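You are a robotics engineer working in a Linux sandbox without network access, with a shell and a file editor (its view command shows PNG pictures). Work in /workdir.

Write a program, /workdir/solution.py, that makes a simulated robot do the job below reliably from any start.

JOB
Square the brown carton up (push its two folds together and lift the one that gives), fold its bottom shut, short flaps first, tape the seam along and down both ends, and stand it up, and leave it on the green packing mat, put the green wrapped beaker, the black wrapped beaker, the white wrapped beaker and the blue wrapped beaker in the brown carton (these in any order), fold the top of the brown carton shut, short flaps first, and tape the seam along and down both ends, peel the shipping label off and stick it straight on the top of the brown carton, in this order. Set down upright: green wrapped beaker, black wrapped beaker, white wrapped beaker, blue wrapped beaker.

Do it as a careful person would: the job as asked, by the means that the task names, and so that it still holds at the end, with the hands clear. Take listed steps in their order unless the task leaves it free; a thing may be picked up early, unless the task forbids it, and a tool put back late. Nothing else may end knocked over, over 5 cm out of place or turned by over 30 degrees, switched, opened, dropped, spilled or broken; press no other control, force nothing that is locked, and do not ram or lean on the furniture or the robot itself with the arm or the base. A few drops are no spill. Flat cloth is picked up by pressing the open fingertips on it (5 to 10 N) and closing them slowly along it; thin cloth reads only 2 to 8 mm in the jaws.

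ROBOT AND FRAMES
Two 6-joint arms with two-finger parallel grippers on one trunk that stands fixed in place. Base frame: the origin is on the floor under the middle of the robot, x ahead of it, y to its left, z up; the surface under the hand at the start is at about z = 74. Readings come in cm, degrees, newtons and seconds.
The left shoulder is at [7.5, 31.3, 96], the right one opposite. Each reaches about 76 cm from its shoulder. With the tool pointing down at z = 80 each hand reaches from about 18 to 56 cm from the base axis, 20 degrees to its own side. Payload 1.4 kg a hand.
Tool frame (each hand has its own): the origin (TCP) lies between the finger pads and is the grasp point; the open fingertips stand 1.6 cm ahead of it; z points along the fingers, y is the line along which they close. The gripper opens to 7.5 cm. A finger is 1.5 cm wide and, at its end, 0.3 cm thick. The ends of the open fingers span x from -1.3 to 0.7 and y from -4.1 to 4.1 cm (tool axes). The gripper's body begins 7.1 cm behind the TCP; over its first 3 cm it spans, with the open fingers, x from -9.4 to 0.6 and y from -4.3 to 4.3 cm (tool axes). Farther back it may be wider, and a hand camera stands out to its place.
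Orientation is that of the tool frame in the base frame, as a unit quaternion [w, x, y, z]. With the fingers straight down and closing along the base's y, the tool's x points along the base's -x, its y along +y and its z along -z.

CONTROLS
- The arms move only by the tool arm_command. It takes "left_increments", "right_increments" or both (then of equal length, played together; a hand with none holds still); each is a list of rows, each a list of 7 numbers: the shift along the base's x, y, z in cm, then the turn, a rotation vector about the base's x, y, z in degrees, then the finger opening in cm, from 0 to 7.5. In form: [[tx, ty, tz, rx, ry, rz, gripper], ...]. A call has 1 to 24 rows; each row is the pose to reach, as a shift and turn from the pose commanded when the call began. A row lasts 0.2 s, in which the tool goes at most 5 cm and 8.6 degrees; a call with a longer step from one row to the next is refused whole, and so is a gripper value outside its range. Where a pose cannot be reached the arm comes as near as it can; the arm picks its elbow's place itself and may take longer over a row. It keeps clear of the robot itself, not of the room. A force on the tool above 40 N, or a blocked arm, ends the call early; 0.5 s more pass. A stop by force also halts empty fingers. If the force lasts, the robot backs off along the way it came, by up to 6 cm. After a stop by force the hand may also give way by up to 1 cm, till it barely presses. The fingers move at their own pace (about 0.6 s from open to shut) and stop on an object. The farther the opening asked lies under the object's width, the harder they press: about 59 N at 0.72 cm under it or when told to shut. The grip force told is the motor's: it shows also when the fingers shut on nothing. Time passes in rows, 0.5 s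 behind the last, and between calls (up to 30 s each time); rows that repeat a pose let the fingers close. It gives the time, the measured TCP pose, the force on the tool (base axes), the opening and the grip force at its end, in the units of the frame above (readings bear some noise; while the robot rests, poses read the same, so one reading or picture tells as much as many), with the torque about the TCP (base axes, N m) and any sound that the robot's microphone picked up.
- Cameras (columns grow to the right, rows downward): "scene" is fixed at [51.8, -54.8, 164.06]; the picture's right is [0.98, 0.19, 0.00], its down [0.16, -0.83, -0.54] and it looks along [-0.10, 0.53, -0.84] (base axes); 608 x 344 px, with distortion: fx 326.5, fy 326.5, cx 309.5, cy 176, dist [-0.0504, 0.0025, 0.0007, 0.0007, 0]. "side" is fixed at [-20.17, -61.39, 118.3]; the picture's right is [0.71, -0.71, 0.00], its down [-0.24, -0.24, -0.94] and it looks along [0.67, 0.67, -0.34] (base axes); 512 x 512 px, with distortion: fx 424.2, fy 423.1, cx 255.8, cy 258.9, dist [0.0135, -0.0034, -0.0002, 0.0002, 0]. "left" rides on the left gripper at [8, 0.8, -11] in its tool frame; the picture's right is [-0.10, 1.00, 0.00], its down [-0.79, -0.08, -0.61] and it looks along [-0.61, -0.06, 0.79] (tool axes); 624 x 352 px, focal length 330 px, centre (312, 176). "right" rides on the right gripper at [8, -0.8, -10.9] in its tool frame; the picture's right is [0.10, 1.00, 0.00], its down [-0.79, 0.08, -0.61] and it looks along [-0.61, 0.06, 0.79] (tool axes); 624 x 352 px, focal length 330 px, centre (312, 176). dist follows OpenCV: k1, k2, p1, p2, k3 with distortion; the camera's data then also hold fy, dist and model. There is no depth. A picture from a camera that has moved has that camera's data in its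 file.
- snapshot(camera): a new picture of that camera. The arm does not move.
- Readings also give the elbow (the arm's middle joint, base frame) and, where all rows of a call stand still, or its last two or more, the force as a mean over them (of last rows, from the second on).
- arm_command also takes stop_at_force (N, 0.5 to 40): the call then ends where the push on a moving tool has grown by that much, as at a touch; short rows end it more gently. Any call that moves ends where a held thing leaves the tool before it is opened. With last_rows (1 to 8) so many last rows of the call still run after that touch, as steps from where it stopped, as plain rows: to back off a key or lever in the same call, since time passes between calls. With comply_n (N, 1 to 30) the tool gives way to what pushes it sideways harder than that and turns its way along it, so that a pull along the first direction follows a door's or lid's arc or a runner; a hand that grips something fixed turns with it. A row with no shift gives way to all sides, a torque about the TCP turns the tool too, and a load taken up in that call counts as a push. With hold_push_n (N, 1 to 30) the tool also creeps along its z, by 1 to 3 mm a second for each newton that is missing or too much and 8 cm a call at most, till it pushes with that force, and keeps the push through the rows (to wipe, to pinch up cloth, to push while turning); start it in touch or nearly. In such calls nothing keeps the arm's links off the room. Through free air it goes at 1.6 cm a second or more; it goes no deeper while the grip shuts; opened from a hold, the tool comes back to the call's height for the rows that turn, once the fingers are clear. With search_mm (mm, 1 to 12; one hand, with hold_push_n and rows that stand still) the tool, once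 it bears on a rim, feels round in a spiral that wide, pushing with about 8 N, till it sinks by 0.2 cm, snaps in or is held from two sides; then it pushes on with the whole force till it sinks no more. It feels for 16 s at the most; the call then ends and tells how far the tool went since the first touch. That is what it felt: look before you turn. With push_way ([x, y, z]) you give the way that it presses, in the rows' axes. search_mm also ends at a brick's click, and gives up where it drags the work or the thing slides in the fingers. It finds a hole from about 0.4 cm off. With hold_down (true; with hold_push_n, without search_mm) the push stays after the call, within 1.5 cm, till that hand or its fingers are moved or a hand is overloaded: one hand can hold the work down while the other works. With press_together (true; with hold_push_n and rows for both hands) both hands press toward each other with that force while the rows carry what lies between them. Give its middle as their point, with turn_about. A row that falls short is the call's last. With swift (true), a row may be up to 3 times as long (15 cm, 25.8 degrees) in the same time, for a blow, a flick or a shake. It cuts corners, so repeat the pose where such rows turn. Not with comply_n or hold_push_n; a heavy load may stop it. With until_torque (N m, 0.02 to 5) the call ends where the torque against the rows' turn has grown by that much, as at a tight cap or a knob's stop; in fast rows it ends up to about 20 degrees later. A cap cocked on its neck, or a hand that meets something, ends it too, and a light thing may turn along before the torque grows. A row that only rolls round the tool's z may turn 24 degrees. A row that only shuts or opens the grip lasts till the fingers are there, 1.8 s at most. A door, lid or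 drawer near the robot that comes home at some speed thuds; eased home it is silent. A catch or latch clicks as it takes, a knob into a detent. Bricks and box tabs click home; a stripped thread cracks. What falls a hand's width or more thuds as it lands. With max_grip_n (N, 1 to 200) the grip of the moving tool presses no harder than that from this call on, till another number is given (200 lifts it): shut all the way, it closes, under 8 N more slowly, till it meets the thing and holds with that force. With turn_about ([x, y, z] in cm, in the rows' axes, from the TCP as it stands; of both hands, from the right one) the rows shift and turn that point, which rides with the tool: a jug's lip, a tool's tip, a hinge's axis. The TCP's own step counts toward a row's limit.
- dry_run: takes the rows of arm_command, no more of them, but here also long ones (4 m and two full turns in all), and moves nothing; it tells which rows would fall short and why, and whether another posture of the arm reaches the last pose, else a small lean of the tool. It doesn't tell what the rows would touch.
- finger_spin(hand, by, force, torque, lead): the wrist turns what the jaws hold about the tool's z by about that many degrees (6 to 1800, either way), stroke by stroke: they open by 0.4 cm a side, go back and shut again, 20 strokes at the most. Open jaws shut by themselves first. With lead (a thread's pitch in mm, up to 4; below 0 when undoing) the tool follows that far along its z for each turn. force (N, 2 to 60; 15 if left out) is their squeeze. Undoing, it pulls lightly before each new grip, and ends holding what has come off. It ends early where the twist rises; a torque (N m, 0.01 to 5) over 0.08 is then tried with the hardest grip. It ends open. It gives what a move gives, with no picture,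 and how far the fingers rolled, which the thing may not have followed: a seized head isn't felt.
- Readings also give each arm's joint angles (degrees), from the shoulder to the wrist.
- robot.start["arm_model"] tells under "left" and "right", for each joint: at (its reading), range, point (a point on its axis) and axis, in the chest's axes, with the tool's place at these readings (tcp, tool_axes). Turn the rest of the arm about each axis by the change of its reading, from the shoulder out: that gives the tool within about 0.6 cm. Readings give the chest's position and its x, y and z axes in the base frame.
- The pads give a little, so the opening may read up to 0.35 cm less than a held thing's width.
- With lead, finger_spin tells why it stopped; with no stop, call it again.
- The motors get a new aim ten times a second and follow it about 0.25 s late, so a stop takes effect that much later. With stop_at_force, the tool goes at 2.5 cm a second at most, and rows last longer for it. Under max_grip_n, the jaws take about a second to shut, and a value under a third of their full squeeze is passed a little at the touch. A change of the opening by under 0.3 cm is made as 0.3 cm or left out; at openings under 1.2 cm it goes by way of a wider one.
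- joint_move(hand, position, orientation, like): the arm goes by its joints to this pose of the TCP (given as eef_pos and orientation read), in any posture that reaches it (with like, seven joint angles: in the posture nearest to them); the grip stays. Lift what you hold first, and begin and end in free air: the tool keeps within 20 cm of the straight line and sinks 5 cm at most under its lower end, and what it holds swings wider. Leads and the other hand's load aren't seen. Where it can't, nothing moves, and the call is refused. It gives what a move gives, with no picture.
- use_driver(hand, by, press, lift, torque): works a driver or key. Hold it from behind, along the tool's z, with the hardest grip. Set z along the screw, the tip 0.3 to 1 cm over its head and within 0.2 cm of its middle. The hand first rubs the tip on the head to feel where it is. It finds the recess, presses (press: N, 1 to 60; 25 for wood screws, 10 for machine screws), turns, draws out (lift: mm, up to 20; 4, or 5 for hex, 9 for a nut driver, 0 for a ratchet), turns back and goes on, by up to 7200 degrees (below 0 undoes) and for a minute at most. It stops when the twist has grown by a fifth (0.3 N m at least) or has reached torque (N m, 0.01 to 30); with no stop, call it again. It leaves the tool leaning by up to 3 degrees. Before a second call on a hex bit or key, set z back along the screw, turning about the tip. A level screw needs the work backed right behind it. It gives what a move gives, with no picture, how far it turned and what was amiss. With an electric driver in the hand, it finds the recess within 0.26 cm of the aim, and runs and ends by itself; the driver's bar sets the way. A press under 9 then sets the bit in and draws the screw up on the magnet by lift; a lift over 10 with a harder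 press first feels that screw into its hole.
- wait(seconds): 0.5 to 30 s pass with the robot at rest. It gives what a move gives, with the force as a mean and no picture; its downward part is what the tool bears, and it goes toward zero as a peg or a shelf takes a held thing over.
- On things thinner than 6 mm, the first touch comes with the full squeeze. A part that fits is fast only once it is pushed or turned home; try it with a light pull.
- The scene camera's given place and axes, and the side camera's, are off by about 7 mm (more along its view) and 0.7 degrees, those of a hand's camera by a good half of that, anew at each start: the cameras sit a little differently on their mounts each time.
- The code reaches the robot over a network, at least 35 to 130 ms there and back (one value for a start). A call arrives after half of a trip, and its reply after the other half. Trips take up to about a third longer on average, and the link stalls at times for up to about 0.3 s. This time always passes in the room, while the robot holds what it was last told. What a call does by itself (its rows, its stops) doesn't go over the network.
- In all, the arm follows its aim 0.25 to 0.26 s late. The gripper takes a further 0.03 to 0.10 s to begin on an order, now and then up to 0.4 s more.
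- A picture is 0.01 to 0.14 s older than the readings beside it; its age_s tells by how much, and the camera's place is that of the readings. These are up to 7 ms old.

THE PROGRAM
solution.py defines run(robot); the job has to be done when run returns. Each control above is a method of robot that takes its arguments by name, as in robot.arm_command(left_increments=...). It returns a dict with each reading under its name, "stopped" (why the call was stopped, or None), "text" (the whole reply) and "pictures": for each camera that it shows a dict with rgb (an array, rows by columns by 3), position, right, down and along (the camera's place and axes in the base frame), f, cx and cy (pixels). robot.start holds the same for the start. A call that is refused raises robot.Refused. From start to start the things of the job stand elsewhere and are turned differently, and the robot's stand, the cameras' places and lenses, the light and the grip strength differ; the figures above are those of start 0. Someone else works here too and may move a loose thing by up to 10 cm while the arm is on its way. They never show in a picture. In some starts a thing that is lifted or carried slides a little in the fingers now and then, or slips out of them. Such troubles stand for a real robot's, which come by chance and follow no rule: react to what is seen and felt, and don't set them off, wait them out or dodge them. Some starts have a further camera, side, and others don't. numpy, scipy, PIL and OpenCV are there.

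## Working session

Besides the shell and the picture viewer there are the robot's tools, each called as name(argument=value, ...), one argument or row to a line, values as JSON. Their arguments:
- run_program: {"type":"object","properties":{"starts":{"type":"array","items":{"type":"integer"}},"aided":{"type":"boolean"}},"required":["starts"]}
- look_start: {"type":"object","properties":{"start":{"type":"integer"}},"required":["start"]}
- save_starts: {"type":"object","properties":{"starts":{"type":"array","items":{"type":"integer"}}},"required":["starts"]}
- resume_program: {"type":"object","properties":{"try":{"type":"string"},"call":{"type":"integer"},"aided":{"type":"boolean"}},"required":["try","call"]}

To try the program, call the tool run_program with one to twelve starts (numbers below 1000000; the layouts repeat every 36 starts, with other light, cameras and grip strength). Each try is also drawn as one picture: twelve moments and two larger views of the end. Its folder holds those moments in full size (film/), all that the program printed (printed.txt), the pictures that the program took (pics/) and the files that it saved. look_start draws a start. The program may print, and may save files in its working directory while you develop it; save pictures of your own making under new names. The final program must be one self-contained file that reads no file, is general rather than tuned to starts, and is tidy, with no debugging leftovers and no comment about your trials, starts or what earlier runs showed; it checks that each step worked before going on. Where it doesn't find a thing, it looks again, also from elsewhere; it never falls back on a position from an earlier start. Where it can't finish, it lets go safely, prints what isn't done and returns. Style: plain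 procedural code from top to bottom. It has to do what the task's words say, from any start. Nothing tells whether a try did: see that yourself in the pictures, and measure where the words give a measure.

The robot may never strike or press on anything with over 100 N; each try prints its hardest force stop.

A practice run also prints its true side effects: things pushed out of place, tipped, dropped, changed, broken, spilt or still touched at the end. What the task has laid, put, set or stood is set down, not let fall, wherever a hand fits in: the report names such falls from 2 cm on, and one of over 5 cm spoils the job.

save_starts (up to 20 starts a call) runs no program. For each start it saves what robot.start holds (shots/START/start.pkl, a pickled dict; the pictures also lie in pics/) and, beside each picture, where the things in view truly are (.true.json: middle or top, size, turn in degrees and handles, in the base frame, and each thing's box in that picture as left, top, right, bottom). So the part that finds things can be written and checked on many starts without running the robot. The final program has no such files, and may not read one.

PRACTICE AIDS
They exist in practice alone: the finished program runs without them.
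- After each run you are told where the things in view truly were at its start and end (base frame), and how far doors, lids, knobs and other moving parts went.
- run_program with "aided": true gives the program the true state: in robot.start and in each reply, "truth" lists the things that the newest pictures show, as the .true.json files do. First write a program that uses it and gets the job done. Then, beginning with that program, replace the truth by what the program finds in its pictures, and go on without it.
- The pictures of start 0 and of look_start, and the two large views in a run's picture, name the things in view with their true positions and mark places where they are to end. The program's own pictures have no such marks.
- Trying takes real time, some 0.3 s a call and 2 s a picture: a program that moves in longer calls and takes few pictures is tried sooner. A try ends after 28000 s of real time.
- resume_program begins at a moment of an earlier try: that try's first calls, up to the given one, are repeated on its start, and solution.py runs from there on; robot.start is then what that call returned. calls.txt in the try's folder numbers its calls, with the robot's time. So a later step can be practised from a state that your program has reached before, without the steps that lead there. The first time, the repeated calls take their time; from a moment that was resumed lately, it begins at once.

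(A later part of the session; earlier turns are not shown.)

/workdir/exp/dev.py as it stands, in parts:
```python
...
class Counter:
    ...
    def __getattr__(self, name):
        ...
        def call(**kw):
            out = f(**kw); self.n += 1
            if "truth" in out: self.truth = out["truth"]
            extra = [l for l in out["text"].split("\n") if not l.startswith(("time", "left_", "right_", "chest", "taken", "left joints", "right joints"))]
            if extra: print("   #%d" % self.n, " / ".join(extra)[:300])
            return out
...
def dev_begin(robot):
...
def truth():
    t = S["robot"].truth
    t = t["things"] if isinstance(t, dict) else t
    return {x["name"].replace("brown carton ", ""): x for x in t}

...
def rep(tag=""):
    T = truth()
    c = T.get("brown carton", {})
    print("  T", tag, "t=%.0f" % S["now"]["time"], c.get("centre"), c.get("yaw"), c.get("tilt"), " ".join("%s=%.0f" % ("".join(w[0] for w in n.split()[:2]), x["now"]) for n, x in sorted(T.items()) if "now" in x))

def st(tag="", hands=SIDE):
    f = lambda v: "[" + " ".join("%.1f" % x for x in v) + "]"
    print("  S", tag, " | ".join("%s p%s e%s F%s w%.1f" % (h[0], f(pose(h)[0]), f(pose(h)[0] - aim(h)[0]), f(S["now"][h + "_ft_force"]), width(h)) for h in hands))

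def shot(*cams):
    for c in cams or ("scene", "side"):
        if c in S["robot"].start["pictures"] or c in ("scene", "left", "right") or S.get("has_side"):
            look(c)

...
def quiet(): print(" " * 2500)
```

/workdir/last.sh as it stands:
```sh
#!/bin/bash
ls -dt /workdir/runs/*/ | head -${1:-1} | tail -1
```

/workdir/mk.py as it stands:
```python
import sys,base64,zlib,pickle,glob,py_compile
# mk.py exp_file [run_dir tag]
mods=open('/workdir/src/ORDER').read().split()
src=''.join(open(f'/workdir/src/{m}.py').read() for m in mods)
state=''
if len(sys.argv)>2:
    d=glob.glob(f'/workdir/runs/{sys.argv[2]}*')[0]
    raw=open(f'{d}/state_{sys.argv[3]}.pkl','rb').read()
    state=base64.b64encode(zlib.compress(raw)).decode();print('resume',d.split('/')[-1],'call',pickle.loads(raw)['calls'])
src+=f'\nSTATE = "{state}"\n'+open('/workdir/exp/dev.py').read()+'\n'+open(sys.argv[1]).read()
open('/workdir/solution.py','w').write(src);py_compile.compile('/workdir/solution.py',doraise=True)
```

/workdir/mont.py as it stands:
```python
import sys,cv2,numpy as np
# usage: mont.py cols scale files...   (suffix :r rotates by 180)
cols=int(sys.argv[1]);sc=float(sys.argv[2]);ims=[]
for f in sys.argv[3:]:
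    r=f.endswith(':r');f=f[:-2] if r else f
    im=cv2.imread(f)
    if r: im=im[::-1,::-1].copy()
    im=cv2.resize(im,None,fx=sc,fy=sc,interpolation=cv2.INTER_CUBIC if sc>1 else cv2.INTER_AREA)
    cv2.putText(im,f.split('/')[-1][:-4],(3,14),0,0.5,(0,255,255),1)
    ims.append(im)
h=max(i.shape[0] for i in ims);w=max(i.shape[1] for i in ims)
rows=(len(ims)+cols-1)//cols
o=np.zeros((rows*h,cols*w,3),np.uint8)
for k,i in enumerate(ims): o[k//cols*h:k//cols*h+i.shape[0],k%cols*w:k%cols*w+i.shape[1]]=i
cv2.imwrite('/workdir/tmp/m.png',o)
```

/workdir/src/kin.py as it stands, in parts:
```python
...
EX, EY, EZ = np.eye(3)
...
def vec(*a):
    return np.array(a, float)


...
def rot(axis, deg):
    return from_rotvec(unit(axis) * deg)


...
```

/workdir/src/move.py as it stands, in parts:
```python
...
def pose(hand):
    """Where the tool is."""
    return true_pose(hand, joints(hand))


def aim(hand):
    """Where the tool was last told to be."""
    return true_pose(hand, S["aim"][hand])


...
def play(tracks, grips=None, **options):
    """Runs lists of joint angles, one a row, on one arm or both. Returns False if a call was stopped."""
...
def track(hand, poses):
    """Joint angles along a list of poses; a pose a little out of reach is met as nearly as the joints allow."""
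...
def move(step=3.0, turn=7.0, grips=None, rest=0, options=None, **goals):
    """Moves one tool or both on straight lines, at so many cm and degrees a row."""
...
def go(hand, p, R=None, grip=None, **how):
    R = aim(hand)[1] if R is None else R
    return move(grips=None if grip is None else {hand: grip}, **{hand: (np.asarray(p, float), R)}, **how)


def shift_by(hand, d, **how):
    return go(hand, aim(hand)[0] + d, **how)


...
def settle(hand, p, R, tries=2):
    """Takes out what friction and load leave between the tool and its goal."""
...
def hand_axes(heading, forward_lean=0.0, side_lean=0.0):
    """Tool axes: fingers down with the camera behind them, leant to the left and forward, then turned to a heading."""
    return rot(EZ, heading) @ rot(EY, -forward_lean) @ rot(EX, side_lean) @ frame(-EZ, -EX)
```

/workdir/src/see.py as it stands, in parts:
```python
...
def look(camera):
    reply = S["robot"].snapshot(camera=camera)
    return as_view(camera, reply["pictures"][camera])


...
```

```bash
cd /workdir; cat runs/010_start1/printed.txt | cut -c1-200 | head -90; ls runs/010_start1/pics/*.png
```

```text
TRIAL 36 0 -0.6 0.0
  S  l p[44.6 11.7 75.7] e[0.1 -0.0 0.6] F[-1.8 1.4 0.5] w0.0 | r p[46.4 -28.2 75.8] e[-0.1 0.1 0.1] F[-1.9 -0.8 0.4] w0.0
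  S (1, 0) l p[44.8 11.3 75.7] e[0.2 1.2 1.4] F[-3.8 6.1 7.3] w0.0 | r p[46.5 -26.6 76.0] e[0.1 -0.3 0.2] F[-0.9 -0.9 -0.4] w0.0
  T  t=89 [45.6, -0.6, 74.4] -87.0 0 bb=0 bw=178 lb=0 lt=0 lw=2 rb=-0 rt=-0 rw=2
  S (3, 0) l p[44.8 11.2 75.6] e[0.1 2.2 1.9] F[-5.7 13.2 14.7] w0.0 | r p[46.4 -26.4 76.0] e[0.2 -2.1 0.2] F[-0.7 -3.4 -0.5] w0.0
  T  t=90 [45.6, -0.6, 74.4] -87.0 0 bb=0 bw=178 lb=0 lt=0 lw=2 rb=-0 rt=-0 rw=2
  S (3, 1.5) l p[44.8 11.2 75.6] e[0.1 2.2 1.9] F[-7.1 13.3 14.2] w0.0 | r p[45.6 -26.4 76.1] e[-0.6 -2.1 -1.1] F[0.6 -4.0 -1.1] w0.0
  T  t=91 [45.3, -0.6, 74.4] -89.0 0 bb=0 bt=0 bw=178 fb=0 ft=0 lb=0 lt=0 lw=2
  S (5, 1.5) l p[44.8 11.0 75.5] e[0.0 3.2 2.4] F[-8.3 19.4 21.9] w0.0 | r p[45.4 -26.3 76.4] e[-0.7 -4.0 -0.8] F[-0.2 -7.5 -1.5] w0.0
  T  t=92 [45.3, -0.6, 74.5] -89.0 1 bb=0 bt=0 bw=178 fb=0 ft=0 lb=0 lt=0 lw=2
  S (5, 3) l p[44.8 11.0 75.5] e[0.0 3.3 2.4] F[-8.5 18.6 21.6] w0.0 | r p[45.6 -26.2 77.8] e[-0.5 -3.9 -0.9] F[0.5 -6.4 -0.1] w0.0
  T  t=94 [45.3, -0.5, 74.9] -89.0 3 bb=0 bt=0 bw=178 fb=0 ft=0 lb=0 lt=0 lw=2
   #69 stops so far: 1, the hardest at 40 N / stopped in row 3 (left hand): the force on the tool passed its limit at 40 N (the readings are from after the stop); the commanded pose is now the measure
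stopped: stopped in row 3 (left hand): the force on the tool passed its limit at 40 N (the readings are from after the stop); the commanded pose is now the measured one
  S (7, 3) l p[47.6 10.0 75.7] e[0.0 0.0 0.0] F[0.0 0.6 2.2] w0.0 | r p[44.9 -26.8 78.1] e[0.0 0.0 0.0] F[1.2 -0.2 0.1] w0.0
  T  t=95 [47.2, -2.3, 74.4] -95.0 0 bb=0 bt=0 bw=178 fb=0 ft=-0 lb=0 lt=0 lw=2
   #70 stops so far: 1, the hardest at 40 N
  S (7, 4) l p[47.5 9.2 75.5] e[2.7 2.6 3.0] F[-4.3 14.7 18.2] w0.0 | r p[45.5 -20.5 78.9] e[-0.5 -0.2 -0.8] F[2.2 -0.2 -0.6] w0.0
  T  t=97 [47.2, -2.5, 74.4] -95.0 0 bb=0 bt=0 bw=178 fb=0 ft=-0 lb=0 lt=0 lw=2
   #71 stops so far: 1, the hardest at 40 N
  S (2, 0) l p[47.6 9.5 75.6] e[2.9 -0.1 1.6] F[3.3 2.5 5.6] w0.0 | r p[46.6 -25.0 76.2] e[0.3 0.3 0.5] F[1.1 0.6 0.4] w0.0
  T  t=99 [47.1, -2.5, 74.6] -95.0 1 bb=0 bt=0 bw=178 fb=0 ft=-0 lb=0 lt=0 lw=2
   #72 stops so far: 1, the hardest at 40 N
  S (-2, 0) l p[46.2 10.9 75.7] e[1.7 -1.1 0.5] F[1.7 -0.9 2.4] w0.0 | r p[46.6 -29.1 75.9] e[0.1 0.2 0.2] F[-0.8 0.4 0.1] w0.0
  T  t=101 [47.1, -2.5, 74.4] -95.0 0 bb=0 bt=0 bw=178 fb=0 lb=0 lt=0 lw=2
TRIAL 36 12 -0.6 0.0
   #73 stops so far: 1, the hardest at 40 N
   #74 stops so far: 1, the hardest at 40 N
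   #75 stops so far: 1, the hardest at 40 N
   #76 stops so far: 1, the hardest at 40 N
   #77 stops so far: 1, the hardest at 40 N
  S  l p[48.0 10.4 75.7] e[0.0 -0.5 0.1] F[0.7 -0.5 -1.1] w0.0 | r p[44.4 -29.8 76.1] e[0.3 0.0 0.1] F[-0.1 -0.2 0.2] w0.0
   #78 stops so far: 1, the hardest at 40 N
  S (1, 0) l p[48.1 9.8 75.6] e[0.2 0.5 0.9] F[-3.3 4.9 5.8] w0.0 | r p[44.3 -28.4 75.8] e[-0.0 -0.5 -0.2] F[0.9 -1.4 -0.6] w0.0
  T  t=106 [47.2, -2.1, 74.4] -95.0 0 bb=0 bt=0 bw=178 fb=0 ft=0 lb=0 lt=0 lw=2
   #79 stops so far: 1, the hardest at 40 N
  S (3, 0) l p[48.0 9.6 75.5] e[0.2 1.5 1.4] F[-4.1 9.1 9.9] w0.0 | r p[44.3 -28.2 75.7] e[-0.2 -2.3 -0.3] F[-2.1 -5.7 1.7] w0.0
  T  t=107 [47.2, -2.1, 74.5] -95.0 0 bb=0 bt=0 bw=178 fb=0 ft=0 lb=0 lt=0 lw=2
   #83 stops so far: 1, the hardest at 40 N
  S (3, 1.5) l p[48.0 9.7 75.5] e[0.2 1.5 1.4] F[-4.0 9.9 9.6] w0.0 | r p[43.6 -28.1 76.2] e[-0.8 -2.2 -1.2] F[-0.3 -4.8 -1.3] w0.0
  T  t=109 [47.0, -2.1, 74.6] -96.0 1 bb=0 bw=178 ft=0 lb=0 lt=0 lw=2 rb=0 rw=2
   #84 stops so far: 1, the hardest at 40 N
  S (5, 1.5) l p[48.0 9.5 75.5] e[0.4 2.6 2.0] F[-4.3 14.9 15.0] w0.0 | r p[43.5 -27.9 76.2] e[-1.1 -4.0 -1.2] F[-1.4 -8.6 -1.0] w0.0
  T  t=110 [47.0, -2.1, 74.6] -96.0 1 bb=0 bw=178 ft=0 lb=0 lt=0 lw=2 rb=0 rw=2
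   #85 stops so far: 1, the hardest at 40 N
  S (5, 3) l p[48.0 9.5 75.5] e[0.4 2.6 2.0] F[-4.2 14.3 15.1] w0.0 | r p[43.5 -27.8 77.5] e[-1.1 -4.0 -1.4] F[-0.6 -8.3 -1.4] w0.0
  T  t=111 [47.0, -2.0, 75.0] -96.0 3 bb=0 bw=178 ft=0 lb=0 lt=0 lw=2 rb=0 rw=2
   #86 stops so far: 1, the hardest at 40 N
  S (7, 3) l p[48.2 9.3 75.4] e[0.7 3.5 2.5] F[-5.1 15.8 16.8] w0.0 | r p[43.6 -27.7 77.8] e[-1.2 -5.8 -1.1] F[-2.0 -12.4 -0.7] w0.0
  T  t=112 [47.2, -2.1, 75.1] -97.0 3 bb=0 bw=178 ft=0 lb=0 lt=0 lw=2 rb=0 rw=2
   #87 stops so far: 1, the hardest at 40 N
  S (7, 4) l p[48.3 9.3 75.4] e[0.7 3.5 2.5] F[-5.9 16.0 16.6] w0.0 | r p[43.4 -27.6 78.2] e[-1.4 -5.7 -1.7] F[-0.3 -10.0 -1.1] w0.0
  T  t=113 [47.1, -2.1, 75.2] -97.0 4 bb=0 bw=178 ft=0 lb=0 lt=0 lw=2 rb=0 rw=2
   #88 stops so far: 1, the hardest at 40 N
  S (2, 0) l p[48.4 9.6 75.6] e[0.6 0.9 1.2] F[-1.1 5.9 6.6] w0.0 | r p[44.2 -28.3 75.9] e[-0.2 -1.4 0.0] F[-0.2 -1.7 -0.3] w0.0
  T  t=115 [47.4, -2.2, 74.6] -95.0 1 bb=0 bw=178 ft=0 lb=0 lt=0 lw=2 rb=0 rw=2
   #89 stops so far: 1, the hardest at 40 N
  S (-2, 0) l p[48.3 10.3 75.6] e[0.3 -0.8 0.0] F[0.2 -0.2 1.3] w0.0 | r p[44.2 -30.5 76.0] e[0.2 0.3 0.1] F[0.0 -0.2 0.2] w0.0
  T  t=116 [47.4, -2.2, 74.4] -95.0 0 bw=178 ft=0 lb=0 lt=0 lw=2 rb=0 rw=2
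TRIAL 36 36 -0.6 0.6
   #90 stops so far: 1, the hardest at 40 N
   #91 stops so far: 1, the hardest at 40 N
   #92 stops so far: 1, the hardest at 40 N
   #93 stops so far: 1, the hardest at 40 N
   #94 stops so far: 1, the hardest at 40 N
  S  l p[48.2 10.8 75.8] e[-0.3 -0.2 0.1] F[-1.3 -0.1 0.5] w0.0 | r p[44.5 -30.0 76.3] e[0.1 -0.1 0.4] F[-0.6 -0.3 2.1] w0.0
   #95 stops so far: 1, the hardest at 40 N
  S (1, 0) l p[48.2 10.2 75.6] e[-0.2 0.9 0.8] F[-3.8 5.3 5.9] w0.0 | r p[44.7 -28.5 76.1] e[0.2 -0.5 0.2] F[0.6 -2.2 1.1] w0.0
  T  t=122 [47.5, -1.7, 74.5] -95.0 0 bb=0 bw=178 fb=0 lb=0 lt=0 lw=2 rb=0 rw=2
   #96 stops so far: 1, the hardest at 40 N
  S (3, 0) l p[48.5 9.8 75.6] e[0.2 1.7 1.4] F[-3.6 8.9 10.2] w0.0 | r p[44.9 -26.2 76.0] e[0.2 -0.2 0.0] F[0.2 0.4 -0.2] w0.0
  T  t=123 [47.6, -1.8, 74.8] -96.0 2 bb=0 bt=0 bw=178 lb=0 lt=0 lw=2 rb=0 rw=2
   #100 stops so far: 1, the hardest at 40 N
  S (3, 1.5) l p[48.5 9.7 75.6] e[0.2 1.6 1.4] F[-3.2 7.7 8.5] w0.0 | r p[44.6 -26.1 76.7] e[-0.1 -0.2 -0.7] F[-0.2 0.1 -0.4] w0.0
  T  t=125 [47.6, -1.9, 74.8] -96.0 2 bb=0 bw=178 lb=0 lt=0 lw=2 rb=0 rt=0 rw=2
   #101 stops so far: 1, the hardest at 40 N
  S (5, 1.5) l p[48.9 9.1 75.5] e[0.7 2.2 1.9] F[-5.9 12.1 14.3] w0.0 | r p[44.6 -23.8 77.0] e[-0.3 0.2 -0.4] F[1.8 -0.8 -0.4] w0.0
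  T  t=126 [47.8, -2.4, 74.7] -97.0 2 bb=0 bt=0 bw=178 lt=0 lw=2 rb=0 rt=0 rw=2
   #102 stops so far: 1, the hardest at 40 N
  S (5, 3) l p[49.0 9.0 75.5] e[0.8 2.1 1.9] F[-3.3 11.5 11.5] w0.0 | r p[44.5 -23.8 78.3] e[-0.3 0.2 -0.7] F[1.0 -0.5 0.1] w0.0
  T  t=127 [47.8, -2.4, 74.7] -97.0 2 bb=0 bw=178 lb=0 lt=0 lw=2 rb=0 rt=0 rw=2
   #103 stops so far: 1, the hardest at 40 N
  S (7, 3) l p[49.3 8.4 75.4] e[1.2 2.7 2.5] F[-4.0 12.7 15.9] w0.0 | r p[44.8 -21.8 78.5] e[-0.3 0.2 -0.4] F[1.6 -0.4 -1.2] w0.0
  T  t=128 [48.0, -3.0, 74.7] -99.0 2 bb=0 bt=0 bw=178 lb=0 lw=2 rb=0 rt=0 rw=2
   #104 stops so far: 1, the hardest at 40 N
  S (7, 4) l p[49.3 8.3 75.4] e[1.3 2.6 2.5] F[-4.0 12.6 13.3] w0.0 | r p[44.9 -21.8 79.4] e[-0.2 0.2 -0.6] F[1.3 -0.9 -0.7] w0.0
  T  t=129 [48.0, -3.1, 74.7] -99.0 2 bb=0 bt=0 bw=178 lb=0 lw=2 rb=0 rt=0 rw=2
   #105 stops so far: 1, the hardest at 40 N
  S (2, 0) l p[49.5 8.6 75.6] e[1.1 -0.2 1.2] F[1.7 2.3 4.4] w0.0 | r p[44.5 -26.6 76.0] e[-0.1 0.3 0.1] F[-0.3 0.0 0.2] w0.0
  T  t=131 [48.0, -3.2, 74.7] -99.0 2 bb=0 bw=178 lb=0 lt=0 lw=2 rb=0 rt=0 rw=2
runs/010_start1/pics/067_scene.png
runs/010_start1/pics/079_left.png
runs/010_start1/pics/080_right.png
runs/010_start1/pics/081_scene.png
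runs/010_start1/pics/098_left.png
runs/010_start1/pics/099_right.png
runs/010_start1/pics/100_scene.png
runs/010_start1/pics/117_left.png
runs/010_start1/pics/118_right.png
runs/010_start1/pics/119_scene.png
runs/010_start1/pics/136_left.png
runs/010_start1/pics/137_right.png
runs/010_start1/pics/138_scene.png
runs/010_start1/pics/156_left.png
runs/010_start1/pics/157_right.png
runs/010_start1/pics/158_scene.png
```

```bash
cd /workdir; python3 - <<'EOF'
import re
s=open('exp/dev.py').read()
s=s.replace('"taken", ','"taken", "stops so far", ')
open('exp/dev.py','w').write(s)
EOF
cat > exp/e4.py <<'EOF'
def rw(): 
    T=truth(); return T["right wall"]["now"] if "right wall" in T else T["left wall"]["now"]
def run(robot):
    dev_begin(robot)
    look("scene")
    first=True
    for leanL,leanR,zR in [(55,10,74.6),(55,55,75.25),(55,55,75.5)]:
        c=truth()["brown carton"]; C=np.array(c["centre"]); C[2]=74.2
        X=rot(EZ,c["yaw"])@EX; Zc=np.cross(EZ,X)
        RL=hand_axes(c["yaw"]+90,5,-leanL); RR=hand_axes(c["yaw"]+90,5,leanR)
        oL=RL@vec(0.5,3.9,1.6); oR=RR@vec(0.5,-3.9,1.6) if leanR>40 else RR@vec(0.5,0,1.6)
        fl=C-11.1*X; fr=C+26.1*X
        print("TRIAL",leanL,leanR,zR)
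        if first: play({"left":track("left",[(fl-2*X+12*EZ-oL,RL)]),"right":track("right",[(fr+2*X+12*EZ-oR,RR)])},{"left":7.5,"right":0})
        first=False
        move(left=(fl-2*X+1*EZ-oL,RL),right=(fr+2*X+2*EZ-oR,RR),step=2,grips={"right":7.5 if leanR>40 else 0})
        pl=fl-1*X+0.2*EZ-oL; pr=fr+0.7*X+(zR-74.2)*EZ-oR
        move(left=(pl,RL),right=(pr,RR),step=1); settle("left",pl,RL); settle("right",pr,RR,4); st()
        aL,aR=aim("left"),aim("right")
        def press(d,up):
            move(left=(aL[0]+(1+0.7*d)*X+(-0.8-0.1*d)*EZ,aL[1]),right=(aR[0]-(1+d)*X+up*EZ,aR[1]),step=1); st((d,up)); rep()
            print("      tips",pose("left")[0]+pose("left")[1]@RL.T@oL,pose("right")[0]+pose("right")[1]@RR.T@oR)
        for d,up in [(1,0),(3,0),(3,1.5),(5,1.5),(7,2),(9,2)]:
            press(d,up)
            if (d,up)==(3,0): shot("left","right","scene")
            if rw()>6: break
        if rw()>6:
            shot()
            for k in range(6):
                shift_by("right",-1.5*X+2*EZ*(k<4),step=1); st(); rep()
            shot(); break
        press(2,0); press(-2,0)
    quiet()
EOF
python3 mk.py exp/e4.py 008 cal
```

```text
resume 008_start1 call 52
```

resume_program(
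  try="008_start1",
  call=52,
  aided=true,
)

```text
start 1: the program ran to its end; ended at 132 s after 52 calls; force stops 0; side effects: pc gun is still touched; picture: runs/011_start1/film.png
truly, at the start (base frame, cm): brown carton middle [45.6, -1.2, 74.4], turned -87.0 degrees; green packing mat top [42.5, -5.0, 74.2], turned -90.0 degrees; green wrapped beaker middle [39.5, 22.9, 77.6], turned 113.0 degrees; brown carton inside top [41.1, -1.4, 82.0], turned -87.0 degrees; black wrapped beaker middle [30.7, 34.4, 77.6], turned -84.0 degrees; white wrapped beaker middle [49.7, 40.9, 77.6], turned -169.0 degrees; blue wrapped beaker middle [38.9, 33.4, 77.6], turned 131.0 degrees; shipping label middle [60.2, 26.6, 81.5], turned -99.0 degrees; brown carton left bottom flap middle [37.0, 2.0, 75.0], turned to 0.0 degrees (shut 90.0, open 0.0); brown carton front bottom flap middle [36.7, -1.6, 74.4], turned to 0.0 degrees (shut 90.0, open 0.0); brown carton left wall middle [45.4, 2.3, 75.0], turned to 2.0 degrees (shut 90.0, open 0.0); brown carton back bottom flap middle [37.4, -16.5, 75.3], turned to 0.0 degrees (shut 90.0, open 0.0); brown carton back wall middle [46.3, -16.1, 75.3], turned to 178.0 degrees (shut 90.0, open 0.0); brown carton left top flap middle [53.9, 2.7, 75.0], turned to 0.0 degrees (shut 90.0, open 0.0); brown carton front top flap middle [54.5, -0.8, 74.4], turned to 0.0 degrees (shut 90.0, open 0.0); brown carton right wall middle [46.5, -19.7, 74.6], turned to 2.0 degrees (shut 90.0, open 0.0)
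truly, at the end (base frame, cm): brown carton middle [45.6, -13.9, 74.4], turned -98.0 degrees; green packing mat top [42.5, -5.0, 74.2], turned -90.0 degrees; green wrapped beaker middle [39.5, 22.9, 77.6], turned 113.0 degrees; brown carton inside top [41.2, -13.2, 82.0], turned -98.0 degrees; black wrapped beaker middle [30.7, 34.4, 77.6], turned -84.0 degrees; white wrapped beaker middle [49.7, 40.9, 77.6], turned -169.0 degrees; blue wrapped beaker middle [38.9, 33.4, 77.6], turned 131.0 degrees; shipping label middle [60.2, 26.6, 81.5], turned -99.0 degrees; brown carton right wall middle [42.9, -32.2, 74.6], turned to 2.0 degrees (shut 90.0, open 0.0); brown carton back wall middle [43.4, -28.7, 75.3], turned to 178.0 degrees (shut 90.0, open 0.0); brown carton back top flap middle [52.2, -30.0, 75.3], turned to 0.0 degrees (shut 90.0, open 0.0); brown carton left wall middle [46.1, -10.4, 75.0], turned to 2.0 degrees (shut 90.0, open 0.0); brown carton back bottom flap middle [34.6, -27.4, 75.3], turned to 0.0 degrees (shut 90.0, open 0.0); brown carton left bottom flap middle [37.7, -9.1, 75.0], turned to 0.0 degrees (shut 90.0, open 0.0); brown carton left top flap middle [54.5, -11.6, 75.0], turned to 0.0 degrees (shut 90.0, open 0.0); red tape gun middle [50.6, -48.3, 76.9], turned 1.0 degrees
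truly, parts that move: brown carton left bottom flap turns from 90 (shut) to 0 (open) degrees: 0 at the start, 0 to 0 on the way, 0 at the end; brown carton front bottom flap turns from 90 (shut) to 0 (open) degrees: 0 at the start, 0 to 0 on the way, 0 at the end; brown carton left wall turns from 90 (shut) to 0 (open) degrees: 2 at the start, 2 to 2 on the way, 2 at the end; brown carton back bottom flap turns from 90 (shut) to 0 (open) degrees: 0 at the start, 0 to 0 on the way, 0 at the end; brown carton back wall turns from 90 (shut) to 0 (open) degrees: 178 at the start, 178 to 178 on the way, 178 at the end; brown carton left top flap turns from 90 (shut) to 0 (open) degrees: 0 at the start, 0 to 0 on the way, 0 at the end; brown carton front top flap turns from 90 (shut) to 0 (open) degrees: 0 at the start, 0 to 0 on the way, -0 at the end; brown carton right wall turns from 90 (shut) to 0 (open) degrees: 2 at the start, 2 to 2 on the way, 2 at the end
```

```bash
cd /workdir; cat $(./last.sh)/printed.txt | cut -c1-170 | sed 's/ [bflr][bt]=[-0-9]*//g' | head -90; ls $(./last.sh)/pics/*.png
```

```text
TRIAL 55 10 74.6
  S  l p[45.1 10.0 78.5] e[0.2 0.0 0.4] F[0.1 1.1 1.8] w7.5 | r p[47.3 -28.3 76.1] e[0.3 -0.2 0.5] F[0.1 1.2 0.4] w0.0
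  S (1, 0) l p[45.6 9.0 78.4] e[0.7 0.8 1.1] F[-2.5 4.0 3.9] w7.5 | r p[47.3 -27.3 75.9] e[0.3 -1.3 0.3] F[-0.5 -2.3 2.0] w0.0
  T  t=87 [45.7, -1.0, 74.5] -88.0 1 bw=178 lw=2 rw=2
      tips [45.44  9.93 74.23] [ 46.92 -27.07  74.24]
  S (3, 0) l p[46.0 8.0 78.4] e[0.9 1.2 1.3] F[-0.3 5.3 7.5] w7.5 | r p[47.0 -25.0 75.6] e[0.1 -1.0 -0.0] F[2.3 -2.1 -0.4] w0.0
  T  t=89 [45.8, 1.2, 76.0] -89.0 5 bw=178 lw=2 rw=2
      tips [45.74  8.94 74.22] [ 46.6  -24.82  73.96]
  S (3, 1.5) l p[45.8 7.5 78.3] e[0.8 0.7 1.3] F[-0.4 2.0 2.6] w7.5 | r p[46.5 -24.6 76.0] e[-0.4 -0.6 -1.1] F[-0.3 0.0 -0.7] w0.0
  T  t=90 [45.7, 0.7, 76.0] -89.0 5 bw=178 lw=2 rw=2
      tips [45.64  8.41 74.2 ] [ 46.07 -24.41  74.43]
  S (5, 1.5) l p[46.1 6.0 78.4] e[1.0 0.5 1.5] F[-0.8 4.1 3.3] w7.5 | r p[46.3 -22.4 76.3] e[-0.4 -0.3 -0.7] F[-0.5 0.0 -1.6] w0.0
  T  t=91 [45.8, -0.8, 76.0] -90.0 5 bw=178 lw=2 rw=2
      tips [45.97  6.86 74.22] [ 45.9  -22.1   74.74]
  S (7, 2) l p[46.4 4.7 78.3] e[1.2 0.6 1.7] F[-1.0 3.7 4.8] w7.5 | r p[46.2 -20.2 76.9] e[-0.5 -0.2 -0.7] F[1.3 -0.7 -1.3] w0.0
  T  t=93 [45.9, -2.1, 76.0] -91.0 5 bw=178 lw=2 rw=2
      tips [46.21  5.52 74.18] [ 45.74 -19.98  75.28]
  S (9, 2) l p[46.6 3.3 78.4] e[1.4 0.6 1.9] F[-1.2 3.1 5.4] w7.5 | r p[46.3 -18.2 77.3] e[-0.2 -0.2 -0.3] F[-1.2 0.5 -0.5] w0.0
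  T  t=94 [46.0, -3.4, 76.0] -92.0 5 bw=178 lw=2 rw=2
      tips [46.51  4.11 74.2 ] [ 45.91 -17.92  75.66]
  S (2, 0) l p[45.9 6.7 78.4] e[0.9 -0.9 1.3] F[2.4 -1.6 2.6] w7.5 | r p[46.9 -25.0 76.2] e[-0.0 0.0 0.6] F[-1.3 0.0 0.3] w0.0
  T  t=96 [45.6, -3.4, 74.8] -91.0 2 bw=178 lw=2 rw=2
      tips [45.81  7.39 74.23] [ 46.54 -24.76  74.6 ]
  S (-2, 0) l p[45.5 9.4 78.5] e[0.6 -0.9 1.0] F[2.0 -2.6 1.5] w7.5 | r p[47.3 -28.7 76.0] e[0.2 0.3 0.5] F[-1.8 0.7 0.0] w0.0
  T  t=98 [45.6, -3.4, 74.6] -91.0 1 bw=178 lw=2 rw=2
      tips [45.35 10.12 74.34] [ 46.91 -28.47  74.43]
TRIAL 55 55 75.25
  S  l p[46.0 7.7 78.5] e[0.1 0.1 0.5] F[-0.8 0.3 0.5] w7.5 | r p[45.5 -29.2 79.9] e[0.6 -0.3 2.3] F[-2.4 -1.2 7.5] w7.5
  S (1, 0) l p[46.2 6.4 78.4] e[0.3 0.5 1.2] F[-0.7 0.5 0.5] w7.5 | r p[45.8 -27.6 79.4] e[0.9 -0.6 1.9] F[-0.2 -1.2 9.9] w7.4
  T  t=106 [45.6, -3.6, 74.4] -91.0 0 bw=178 lw=2 rw=2
      tips [46.05  7.36 74.22] [ 45.76 -28.4   75.27]
  S (3, 0) l p[46.4 4.7 78.3] e[0.5 0.2 1.4] F[-2.1 1.8 3.9] w7.5 | r p[45.9 -25.3 78.8] e[1.0 -0.3 1.3] F[1.2 -0.5 1.2] w7.5
  T  t=107 [45.7, -5.4, 74.7] -92.0 2 bw=178 lw=2 rw=2
      tips [46.26  5.62 74.19] [ 45.95 -26.17  74.69]
  S (3, 1.5) l p[46.3 4.7 78.4] e[0.5 0.2 1.4] F[-1.0 2.0 4.3] w7.5 | r p[45.2 -25.0 78.9] e[0.3 -0.0 -0.2] F[2.2 -0.5 -0.3] w7.5
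  T  t=108 [45.8, -5.4, 74.7] -92.0 2 bw=178 lw=2 rw=2
      tips [46.24  5.6  74.21] [ 45.07 -25.93  74.71]
  S (5, 1.5) l p[46.7 4.0 78.3] e[0.9 0.9 1.6] F[-1.1 2.6 3.4] w7.5 | r p[44.8 -23.2 78.9] e[-0.2 -0.2 -0.2] F[2.5 -1.1 -0.5] w7.5
  T  t=109 [45.9, -5.4, 74.8] -93.0 2 bw=178 lw=2 rw=2
      tips [46.55  4.9  74.2 ] [ 44.57 -24.06  74.72]
  S (7, 2) l p[46.9 2.3 78.4] e[1.1 0.5 1.8] F[-1.4 3.0 5.4] w7.5 | r p[44.7 -21.0 79.1] e[-0.3 -0.0 -0.4] F[1.2 -1.5 -0.5] w7.5
  T  t=110 [46.0, -7.1, 74.8] -94.0 2 bw=178 lw=2 rw=2
      tips [46.9   3.16 74.21] [ 44.44 -21.95  75.01]
  S (9, 2) l p[47.1 1.1 78.3] e[1.3 0.8 2.0] F[-0.4 3.9 4.6] w7.5 | r p[44.8 -19.1 79.2] e[-0.3 -0.1 -0.4] F[2.1 -1.9 -1.5] w7.5
  T  t=112 [46.0, -8.2, 74.8] -95.0 2 bw=178 lw=2 rw=2
      tips [47.01  2.   74.17] [ 44.5  -20.08  75.03]
  S (2, 0) l p[46.8 4.1 78.4] e[0.9 -1.2 1.4] F[3.2 -1.5 1.1] w7.5 | r p[45.1 -25.2 78.8] e[0.1 0.8 1.3] F[-1.6 1.9 2.0] w7.5
  T  t=114 [45.8, -8.4, 74.8] -94.0 2 bw=178 lw=2 rw=2
      tips [46.83  4.79 74.26] [ 44.8  -26.    74.67]
  S (-2, 0) l p[46.4 7.1 78.5] e[0.5 -0.9 1.0] F[2.2 -1.3 1.2] w7.5 | r p[44.9 -28.8 78.7] e[0.0 1.2 1.1] F[-2.6 4.3 1.9] w7.5
  T  t=116 [45.7, -8.7, 74.8] -94.0 2 bw=178 lw=2 rw=2
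      tips [46.35  7.86 74.31] [ 44.67 -29.6   74.53]
TRIAL 55 55 75.5
  S  l p[46.9 2.3 78.7] e[0.1 -0.0 0.6] F[-1.8 0.9 0.2] w7.5 | r p[44.0 -34.4 79.7] e[-0.2 0.2 0.5] F[0.4 0.1 1.1] w7.5
  S (1, 0) l p[47.0 1.3 78.3] e[0.3 0.7 1.2] F[-1.6 2.2 2.2] w7.5 | r p[44.1 -32.7 79.0] e[-0.2 -0.1 -0.2] F[1.6 -2.1 -0.6] w7.5
  T  t=123 [45.7, -8.7, 74.4] -94.0 0 bw=178 lw=2 rw=2
      tips [46.87  2.22 74.2 ] [ 43.91 -33.7   74.9 ]
  S (3, 0) l p[47.2 0.1 78.3] e[0.6 0.9 1.3] F[-2.8 3.4 3.9] w7.5 | r p[44.1 -30.8 78.8] e[-0.3 -0.2 -0.4] F[0.8 -0.4 -0.4] w7.5
  T  t=124 [45.9, -9.7, 74.7] -95.0 2 bw=178 lw=2 rw=2
      tips [47.1   1.01 74.13] [ 43.89 -31.83  74.65]
  S (3, 1.5) l p[47.2 -0.1 78.4] e[0.6 0.7 1.4] F[-0.8 2.5 3.4] w7.5 | r p[44.1 -30.7 79.9] e[-0.4 -0.1 -0.8] F[0.0 -0.1 -0.9] w7.5
  T  t=125 [45.9, -9.7, 74.7] -95.0 1 bw=178 lw=2 rw=2
      tips [47.12  0.83 74.21] [ 43.86 -31.75  75.8 ]
  S (5, 1.5) l p[47.3 -1.6 78.3] e[0.9 0.6 1.6] F[-1.2 3.1 3.3] w7.5 | r p[44.4 -28.9 80.1] e[-0.2 -0.3 -0.6] F[1.9 -1.3 -0.6] w7.5
  T  t=126 [45.8, -11.2, 74.7] -97.0 2 bw=178 lw=2 rw=2
      tips [47.33 -0.72 74.2 ] [ 44.16 -29.94  76.01]
  S (7, 2) l p[47.4 -3.0 78.3] e[1.1 0.6 1.8] F[-1.2 4.9 3.6] w7.5 | r p[44.4 -26.8 80.5] e[-0.3 -0.1 -0.7] F[2.1 -1.4 -0.3] w7.5
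  T  t=127 [45.7, -12.5, 74.7] -98.0 2 bw=178 lw=2 rw=2
      tips [47.42 -2.13 74.18] [ 44.18 -27.79  76.41]
  S (9, 2) l p[47.4 -4.4 78.3] e[1.2 0.6 1.9] F[-1.7 4.0 4.3] w7.5 | r p[44.7 -24.9 80.5] e[-0.2 -0.3 -0.7] F[1.9 0.1 -0.7] w7.5
  T  t=128 [45.6, -13.8, 74.7] -98.0 2 bw=178 lw=2 rw=2
      tips [47.45 -3.51 74.11] [ 44.44 -25.94  76.41]
  S (2, 0) l p[47.1 -1.3 78.4] e[0.5 -1.2 1.3] F[1.8 -1.6 0.8] w7.5 | r p[44.5 -31.3 79.6] e[0.1 0.3 0.4] F[-1.1 1.9 0.7] w7.5
  T  t=130 [45.6, -13.9, 74.4] -98.0 0 bw=178 lw=2 rw=2
      tips [47.23 -0.59 74.2 ] [ 44.29 -32.33  75.45]
  S (-2, 0) l p[47.1 1.5 78.4] e[0.3 -1.2 0.9] F[0.7 -1.8 0.6] w7.5 | r p[44.3 -35.3 79.8] e[0.1 0.3 0.6] F[-0.9 1.7 1.0] w7.5
  T  t=132 [45.6, -13.9, 74.4] -98.0 0 bw=178 lw=2 rw=2
      tips [47.05  2.23 74.19] [ 44.11 -36.28  75.69]
                                                                                                                                                                          
/workdir/runs/011_start1//pics/067_scene.png
/workdir/runs/011_start1//pics/076_left.png
/workdir/runs/011_start1//pics/077_right.png
/workdir/runs/011_start1//pics/078_scene.png
/workdir/runs/011_start1//pics/097_left.png
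/workdir/runs/011_start1//pics/098_right.png
/workdir/runs/011_start1//pics/099_scene.png
/workdir/runs/011_start1//pics/116_left.png
/workdir/runs/011_start1//pics/117_right.png
/workdir/runs/011_start1//pics/118_scene.png
```

```bash
cd /workdir; d=$(./last.sh); python3 mont.py 3 1 $d/pics/076_left.png:r $d/pics/077_right.png:r $d/pics/078_scene.png $d/pics/097_left.png:r $d/pics/098_right.png:r $d/pics/099_scene.png
```

```text
(no output)
```

View /workdir/tmp/m.png

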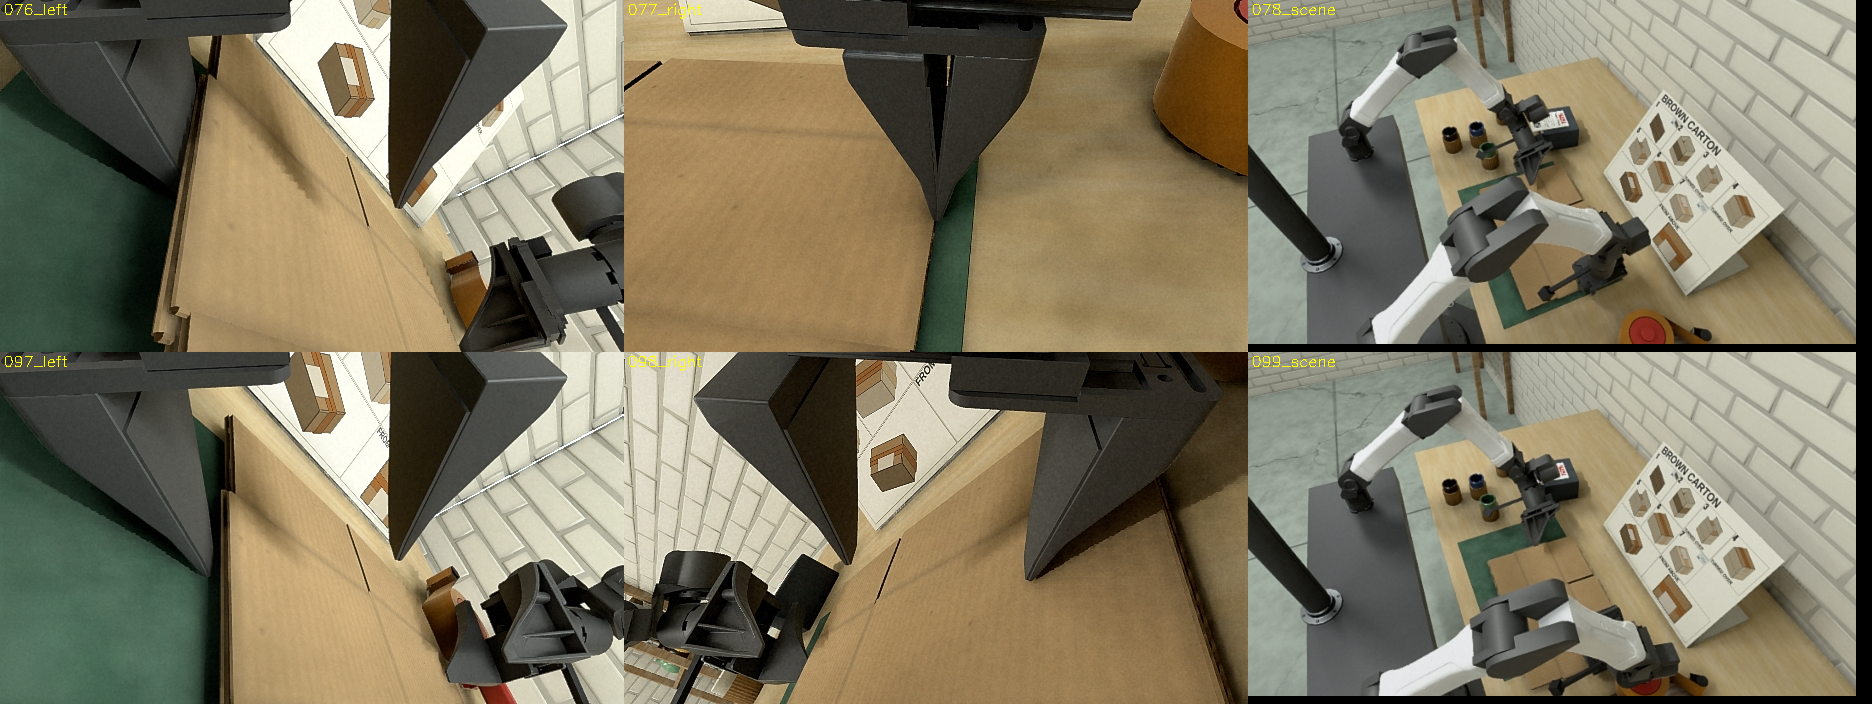

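```bash
cd /workdir; cat > exp/e4.py <<'EOF'
def rw(): 
    T=truth(); return T["right wall"]["now"] if "right wall" in T else T["left wall"]["now"]
def run(robot):
    dev_begin(robot)
    look("scene")
    c=truth()["brown carton"]; C=np.array(c["centre"]); C[2]=74.2
    X=rot(EZ,c["yaw"])@EX; Zc=np.cross(EZ,X)
    RL=hand_axes(c["yaw"]+90,25,0); RR=hand_axes(c["yaw"]+90,10,36)
    oL=RL@vec(0.5,0,1.6); oR=RR@vec(0.5,0,1.6)
    fl=C+4*X-9.5*Zc; fr=C+26.1*X
    play({"left":track("left",[(fl+12*EZ-oL,RL)]),"right":track("right",[(fr+2*X+12*EZ-oR,RR)])},{"left":0,"right":0})
    pl=fl+1.8*EZ-oL; pr=fr+1*X+0.2*EZ-oR
    move(left=(pl,RL),right=(pr+EZ,RR),step=2); settle("left",pl,RL,4); go("right",pr); settle("right",pr,RR); st()
    shot("left")
    shift_by("left",-3*EZ,step=0.7); st(); print("tip",pose("left")[0]+oL); rep(); shot("left")
    go("right",fr-1.0*X-0.2*EZ-oR,step=0.7); st(); rep(); shot("right")
    for th in [8,15,25,35,45]:
        a=np.radians(th)
        go("right",C+11*X+13.7*(X*np.cos(a)+EZ*np.sin(a))-oR,step=1); st(th); rep(); shot("left")
    shot()
    for th in [35,25,15,8,0]:
        a=np.radians(th)
        go("right",C+11*X+13.7*(X*np.cos(a)+EZ*np.sin(a))-oR,step=1); st(th); rep()
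    shot(); rep()
    quiet()
EOF
python3 mk.py exp/e4.py 008 cal
```

```text
resume 008_start1 call 52
```

resume_program(
  try="008_start1",
  call=52,
  aided=true,
)

```text
start 1: the program ran to its end; ended at 103 s after 30 calls; force stops 1, the hardest at 40 N; side effects: carton left bottom is still touched; carton back bottom is still touched; picture: runs/012_start1/film.png
truly, at the start (base frame, cm): brown carton middle [45.6, -1.2, 74.4], turned -87.0 degrees; green packing mat top [42.5, -5.0, 74.2], turned -90.0 degrees; green wrapped beaker middle [39.5, 22.9, 77.6], turned 113.0 degrees; brown carton inside top [41.1, -1.4, 82.0], turned -87.0 degrees; black wrapped beaker middle [30.7, 34.4, 77.6], turned -84.0 degrees; white wrapped beaker middle [49.7, 40.9, 77.6], turned -169.0 degrees; blue wrapped beaker middle [38.9, 33.4, 77.6], turned 131.0 degrees; shipping label middle [60.2, 26.6, 81.5], turned -99.0 degrees; brown carton left bottom flap middle [37.0, 2.0, 75.0], turned to 0.0 degrees (shut 90.0, open 0.0); brown carton front bottom flap middle [36.7, -1.6, 74.4], turned to 0.0 degrees (shut 90.0, open 0.0); brown carton left wall middle [45.4, 2.3, 75.0], turned to 2.0 degrees (shut 90.0, open 0.0); brown carton back bottom flap middle [37.4, -16.5, 75.3], turned to 0.0 degrees (shut 90.0, open 0.0); brown carton back wall middle [46.3, -16.1, 75.3], turned to 178.0 degrees (shut 90.0, open 0.0); brown carton left top flap middle [53.9, 2.7, 75.0], turned to 0.0 degrees (shut 90.0, open 0.0); brown carton front top flap middle [54.5, -0.8, 74.4], turned to 0.0 degrees (shut 90.0, open 0.0); brown carton right wall middle [46.5, -19.7, 74.6], turned to 2.0 degrees (shut 90.0, open 0.0)
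truly, at the end (base frame, cm): brown carton middle [45.5, -1.2, 74.4], turned -86.0 degrees; green packing mat top [42.5, -5.0, 74.2], turned -90.0 degrees; green wrapped beaker middle [39.5, 22.9, 77.6], turned 113.0 degrees; brown carton inside top [41.1, -1.5, 82.1], turned -86.0 degrees; black wrapped beaker middle [30.7, 34.4, 77.6], turned -84.0 degrees; white wrapped beaker middle [49.7, 40.9, 77.6], turned -169.0 degrees; blue wrapped beaker middle [38.9, 33.4, 77.6], turned 131.0 degrees; shipping label middle [60.2, 26.6, 81.5], turned -99.0 degrees; brown carton front bottom flap middle [36.7, -1.8, 74.4], turned to 0.1 degrees (shut 90.0, open 0.0); brown carton right wall middle [46.8, -19.6, 74.6], turned to 2.0 degrees (shut 90.0, open 0.0); brown carton left bottom flap middle [36.8, 1.8, 75.0], turned to 0.3 degrees (shut 90.0, open 0.0); brown carton back wall middle [46.6, -16.1, 75.3], turned to 178.0 degrees (shut 90.0, open 0.0); brown carton back bottom flap middle [37.7, -16.7, 75.3], turned to 0.3 degrees (shut 90.0, open 0.0); brown carton right bottom flap middle [38.3, -20.2, 74.6], turned to 0.0 degrees (shut 90.0, open 0.0); brown carton left wall middle [45.3, 2.3, 75.0], turned to 2.0 degrees (shut 90.0, open 0.0); brown carton back top flap middle [55.4, -15.5, 75.3], turned to 0.0 degrees (shut 90.0, open 0.0)
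truly, parts that move: brown carton left bottom flap turns from 90 (shut) to 0 (open) degrees: 0 at the start, 0 to 0.4 on the way, 0.3 at the end; brown carton front bottom flap turns from 90 (shut) to 0 (open) degrees: 0 at the start, 0 to 0.1 on the way, 0.1 at the end; brown carton left wall turns from 90 (shut) to 0 (open) degrees: 2 at the start, 2 to 2.1 on the way, 2 at the end; brown carton back bottom flap turns from 90 (shut) to 0 (open) degrees: 0 at the start, 0 to 0.4 on the way, 0.3 at the end; brown carton back wall turns from 90 (shut) to 0 (open) degrees: 178 at the start, 177.9 to 178 on the way, 178 at the end; brown carton left top flap turns from 90 (shut) to 0 (open) degrees: 0 at the start, 0 to 0 on the way, 0 at the end; brown carton front top flap turns from 90 (shut) to 0 (open) degrees: 0 at the start, 0 to 0 on the way, 0 at the end; brown carton right wall turns from 90 (shut) to 0 (open) degrees: 2 at the start, 2 to 2.1 on the way, 2 at the end
```

```bash
cd /workdir; d=$(./last.sh); cat $d/printed.txt | cut -c1-170 | head -60; python3 mont.py 3 1 $(ls $d/pics/*_left.png $d/pics/*_right.png | sed 's/$/:r/')  $(ls $d/pics/*_scene.png | sed -n 2p)
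```

```text
  S  l p[36.1 -5.7 77.7] e[0.0 -0.2 0.7] F[-0.3 0.2 -0.3] w0.0 | r p[47.3 -29.2 75.8] e[0.1 -0.3 0.3] F[-0.7 0.9 -0.1] w0.0
   #60 stopped in row 5 (left hand): the force on the tool passed its limit at 40 N (the readings are from after the stop); the commanded pose is now the measured one
stopped: stopped in row 5 (left hand): the force on the tool passed its limit at 40 N (the readings are from after the stop); the commanded pose is now the measured one
  S  l p[36.3 -5.9 76.6] e[0.0 0.0 0.0] F[0.3 -0.1 -0.7] w0.0 | r p[47.3 -29.3 75.8] e[0.1 -0.4 0.3] F[-0.2 -0.2 0.7] w0.0
tip [36.55 -5.92 74.91]
  T  t=89 [45.5, -1.4, 74.4] -86.0 0 bb=0 bw=178 fb=-0 lb=0 lw=2 rb=-0 rt=0 rw=2
  S  l p[36.3 -5.9 76.6] e[0.0 0.0 0.0] F[-1.0 0.1 0.9] w0.0 | r p[47.4 -28.3 75.3] e[0.2 -1.1 -0.0] F[0.6 -2.2 -0.1] w0.0
  T  t=90 [45.5, -1.3, 74.4] -86.0 0 bb=0 bw=178 fb=0 lb=0 lw=2 rb=-0 rt=0 rw=2
  S 8 l p[36.3 -5.8 76.6] e[-0.0 0.1 -0.0] F[-0.2 -0.2 0.6] w0.0 | r p[47.3 -27.4 77.0] e[0.1 -0.7 -0.5] F[1.2 -0.4 -0.2] w0.0
  T  t=92 [45.5, -1.2, 74.4] -86.0 0 bb=0 bt=-0 bw=178 fb=0 lb=0 lw=2 rb=0 rw=2
  S 15 l p[36.3 -5.8 76.6] e[-0.0 0.1 -0.0] F[0.1 0.0 1.3] w0.0 | r p[47.0 -27.0 78.5] e[-0.2 -0.7 -0.7] F[0.4 0.3 -0.4] w0.0
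  T  t=93 [45.5, -1.2, 74.4] -86.0 0 bb=0 bt=-0 bw=178 fb=0 lb=0 lw=2 rb=0 rw=2
  S 25 l p[36.3 -5.8 76.6] e[-0.0 0.1 -0.0] F[-0.5 -0.3 1.3] w0.0 | r p[47.0 -25.9 80.8] e[-0.2 -0.4 -0.5] F[0.8 -0.5 0.2] w0.0
  T  t=94 [45.5, -1.2, 74.4] -86.0 0 bb=0 bt=-0 bw=178 fb=0 lb=0 lw=2 rb=0 rw=2
  S 35 l p[36.3 -5.8 76.6] e[-0.0 0.1 -0.0] F[0.8 -0.2 0.6] w0.0 | r p[46.9 -25.0 83.1] e[-0.2 -0.7 -0.4] F[2.0 -0.4 0.0] w0.0
  T  t=95 [45.5, -1.2, 74.4] -86.0 0 bb=0 bt=-0 bw=178 fb=0 lb=0 lw=2 rb=0 rw=2
  S 45 l p[36.3 -5.8 76.6] e[-0.0 0.1 -0.0] F[-0.6 -0.3 1.6] w0.0 | r p[47.0 -23.3 84.8] e[-0.0 -0.5 -0.5] F[0.8 0.7 0.0] w0.0
  T  t=97 [45.5, -1.2, 74.4] -86.0 0 bb=0 bt=-0 bw=178 fb=0 lb=0 lw=2 rb=0 rw=2
  S 35 l p[36.3 -5.8 76.6] e[-0.0 0.1 -0.0] F[-0.2 0.2 1.1] w0.0 | r p[47.1 -24.6 84.1] e[0.0 -0.3 0.7] F[-1.5 0.1 0.1] w0.0
  T  t=98 [45.5, -1.2, 74.4] -86.0 0 bb=0 bt=-0 bw=178 fb=0 lb=0 lw=2 rb=0 rw=2
  S 25 l p[36.3 -5.8 76.6] e[-0.0 0.1 -0.0] F[-0.5 0.6 0.5] w0.0 | r p[47.4 -25.8 82.2] e[0.3 -0.2 0.9] F[-0.1 -0.1 0.8] w0.0
  T  t=99 [45.5, -1.2, 74.4] -86.0 0 bb=0 bt=0 bw=178 fb=0 lb=0 lw=2 rb=0 rw=2
  S 15 l p[36.3 -5.8 76.6] e[-0.0 0.1 -0.0] F[-0.7 0.5 0.6] w0.0 | r p[47.4 -26.6 79.9] e[0.2 -0.3 0.8] F[-0.7 0.2 1.0] w0.0
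  T  t=101 [45.5, -1.2, 74.4] -86.0 0 bb=0 bt=0 bw=178 fb=0 lb=0 lw=2 rb=0 rw=2
  S 8 l p[36.3 -5.8 76.6] e[-0.0 0.1 -0.0] F[-1.0 1.1 0.3] w0.0 | r p[47.5 -27.0 78.5] e[0.3 -0.3 1.0] F[-0.6 -1.2 1.3] w0.0
  T  t=102 [45.5, -1.2, 74.4] -86.0 0 bb=0 bt=0 bw=178 fb=0 lb=0 lw=2 rb=0 rw=2
  S 0 l p[36.3 -5.8 76.6] e[-0.0 0.1 -0.0] F[0.1 0.6 1.2] w0.0 | r p[47.5 -27.1 76.4] e[0.3 -0.3 0.8] F[0.0 0.0 0.8] w0.0
  T  t=103 [45.5, -1.2, 74.4] -86.0 0 bb=0 bt=0 bw=178 fb=0 lb=0 lw=2 rb=0 rw=2
  T  t=103 [45.5, -1.2, 74.4] -86.0 0 bb=0 bt=0 bw=178 fb=0 lb=0 lw=2 rb=0 rw=2
                                                                                                                                                                          
```

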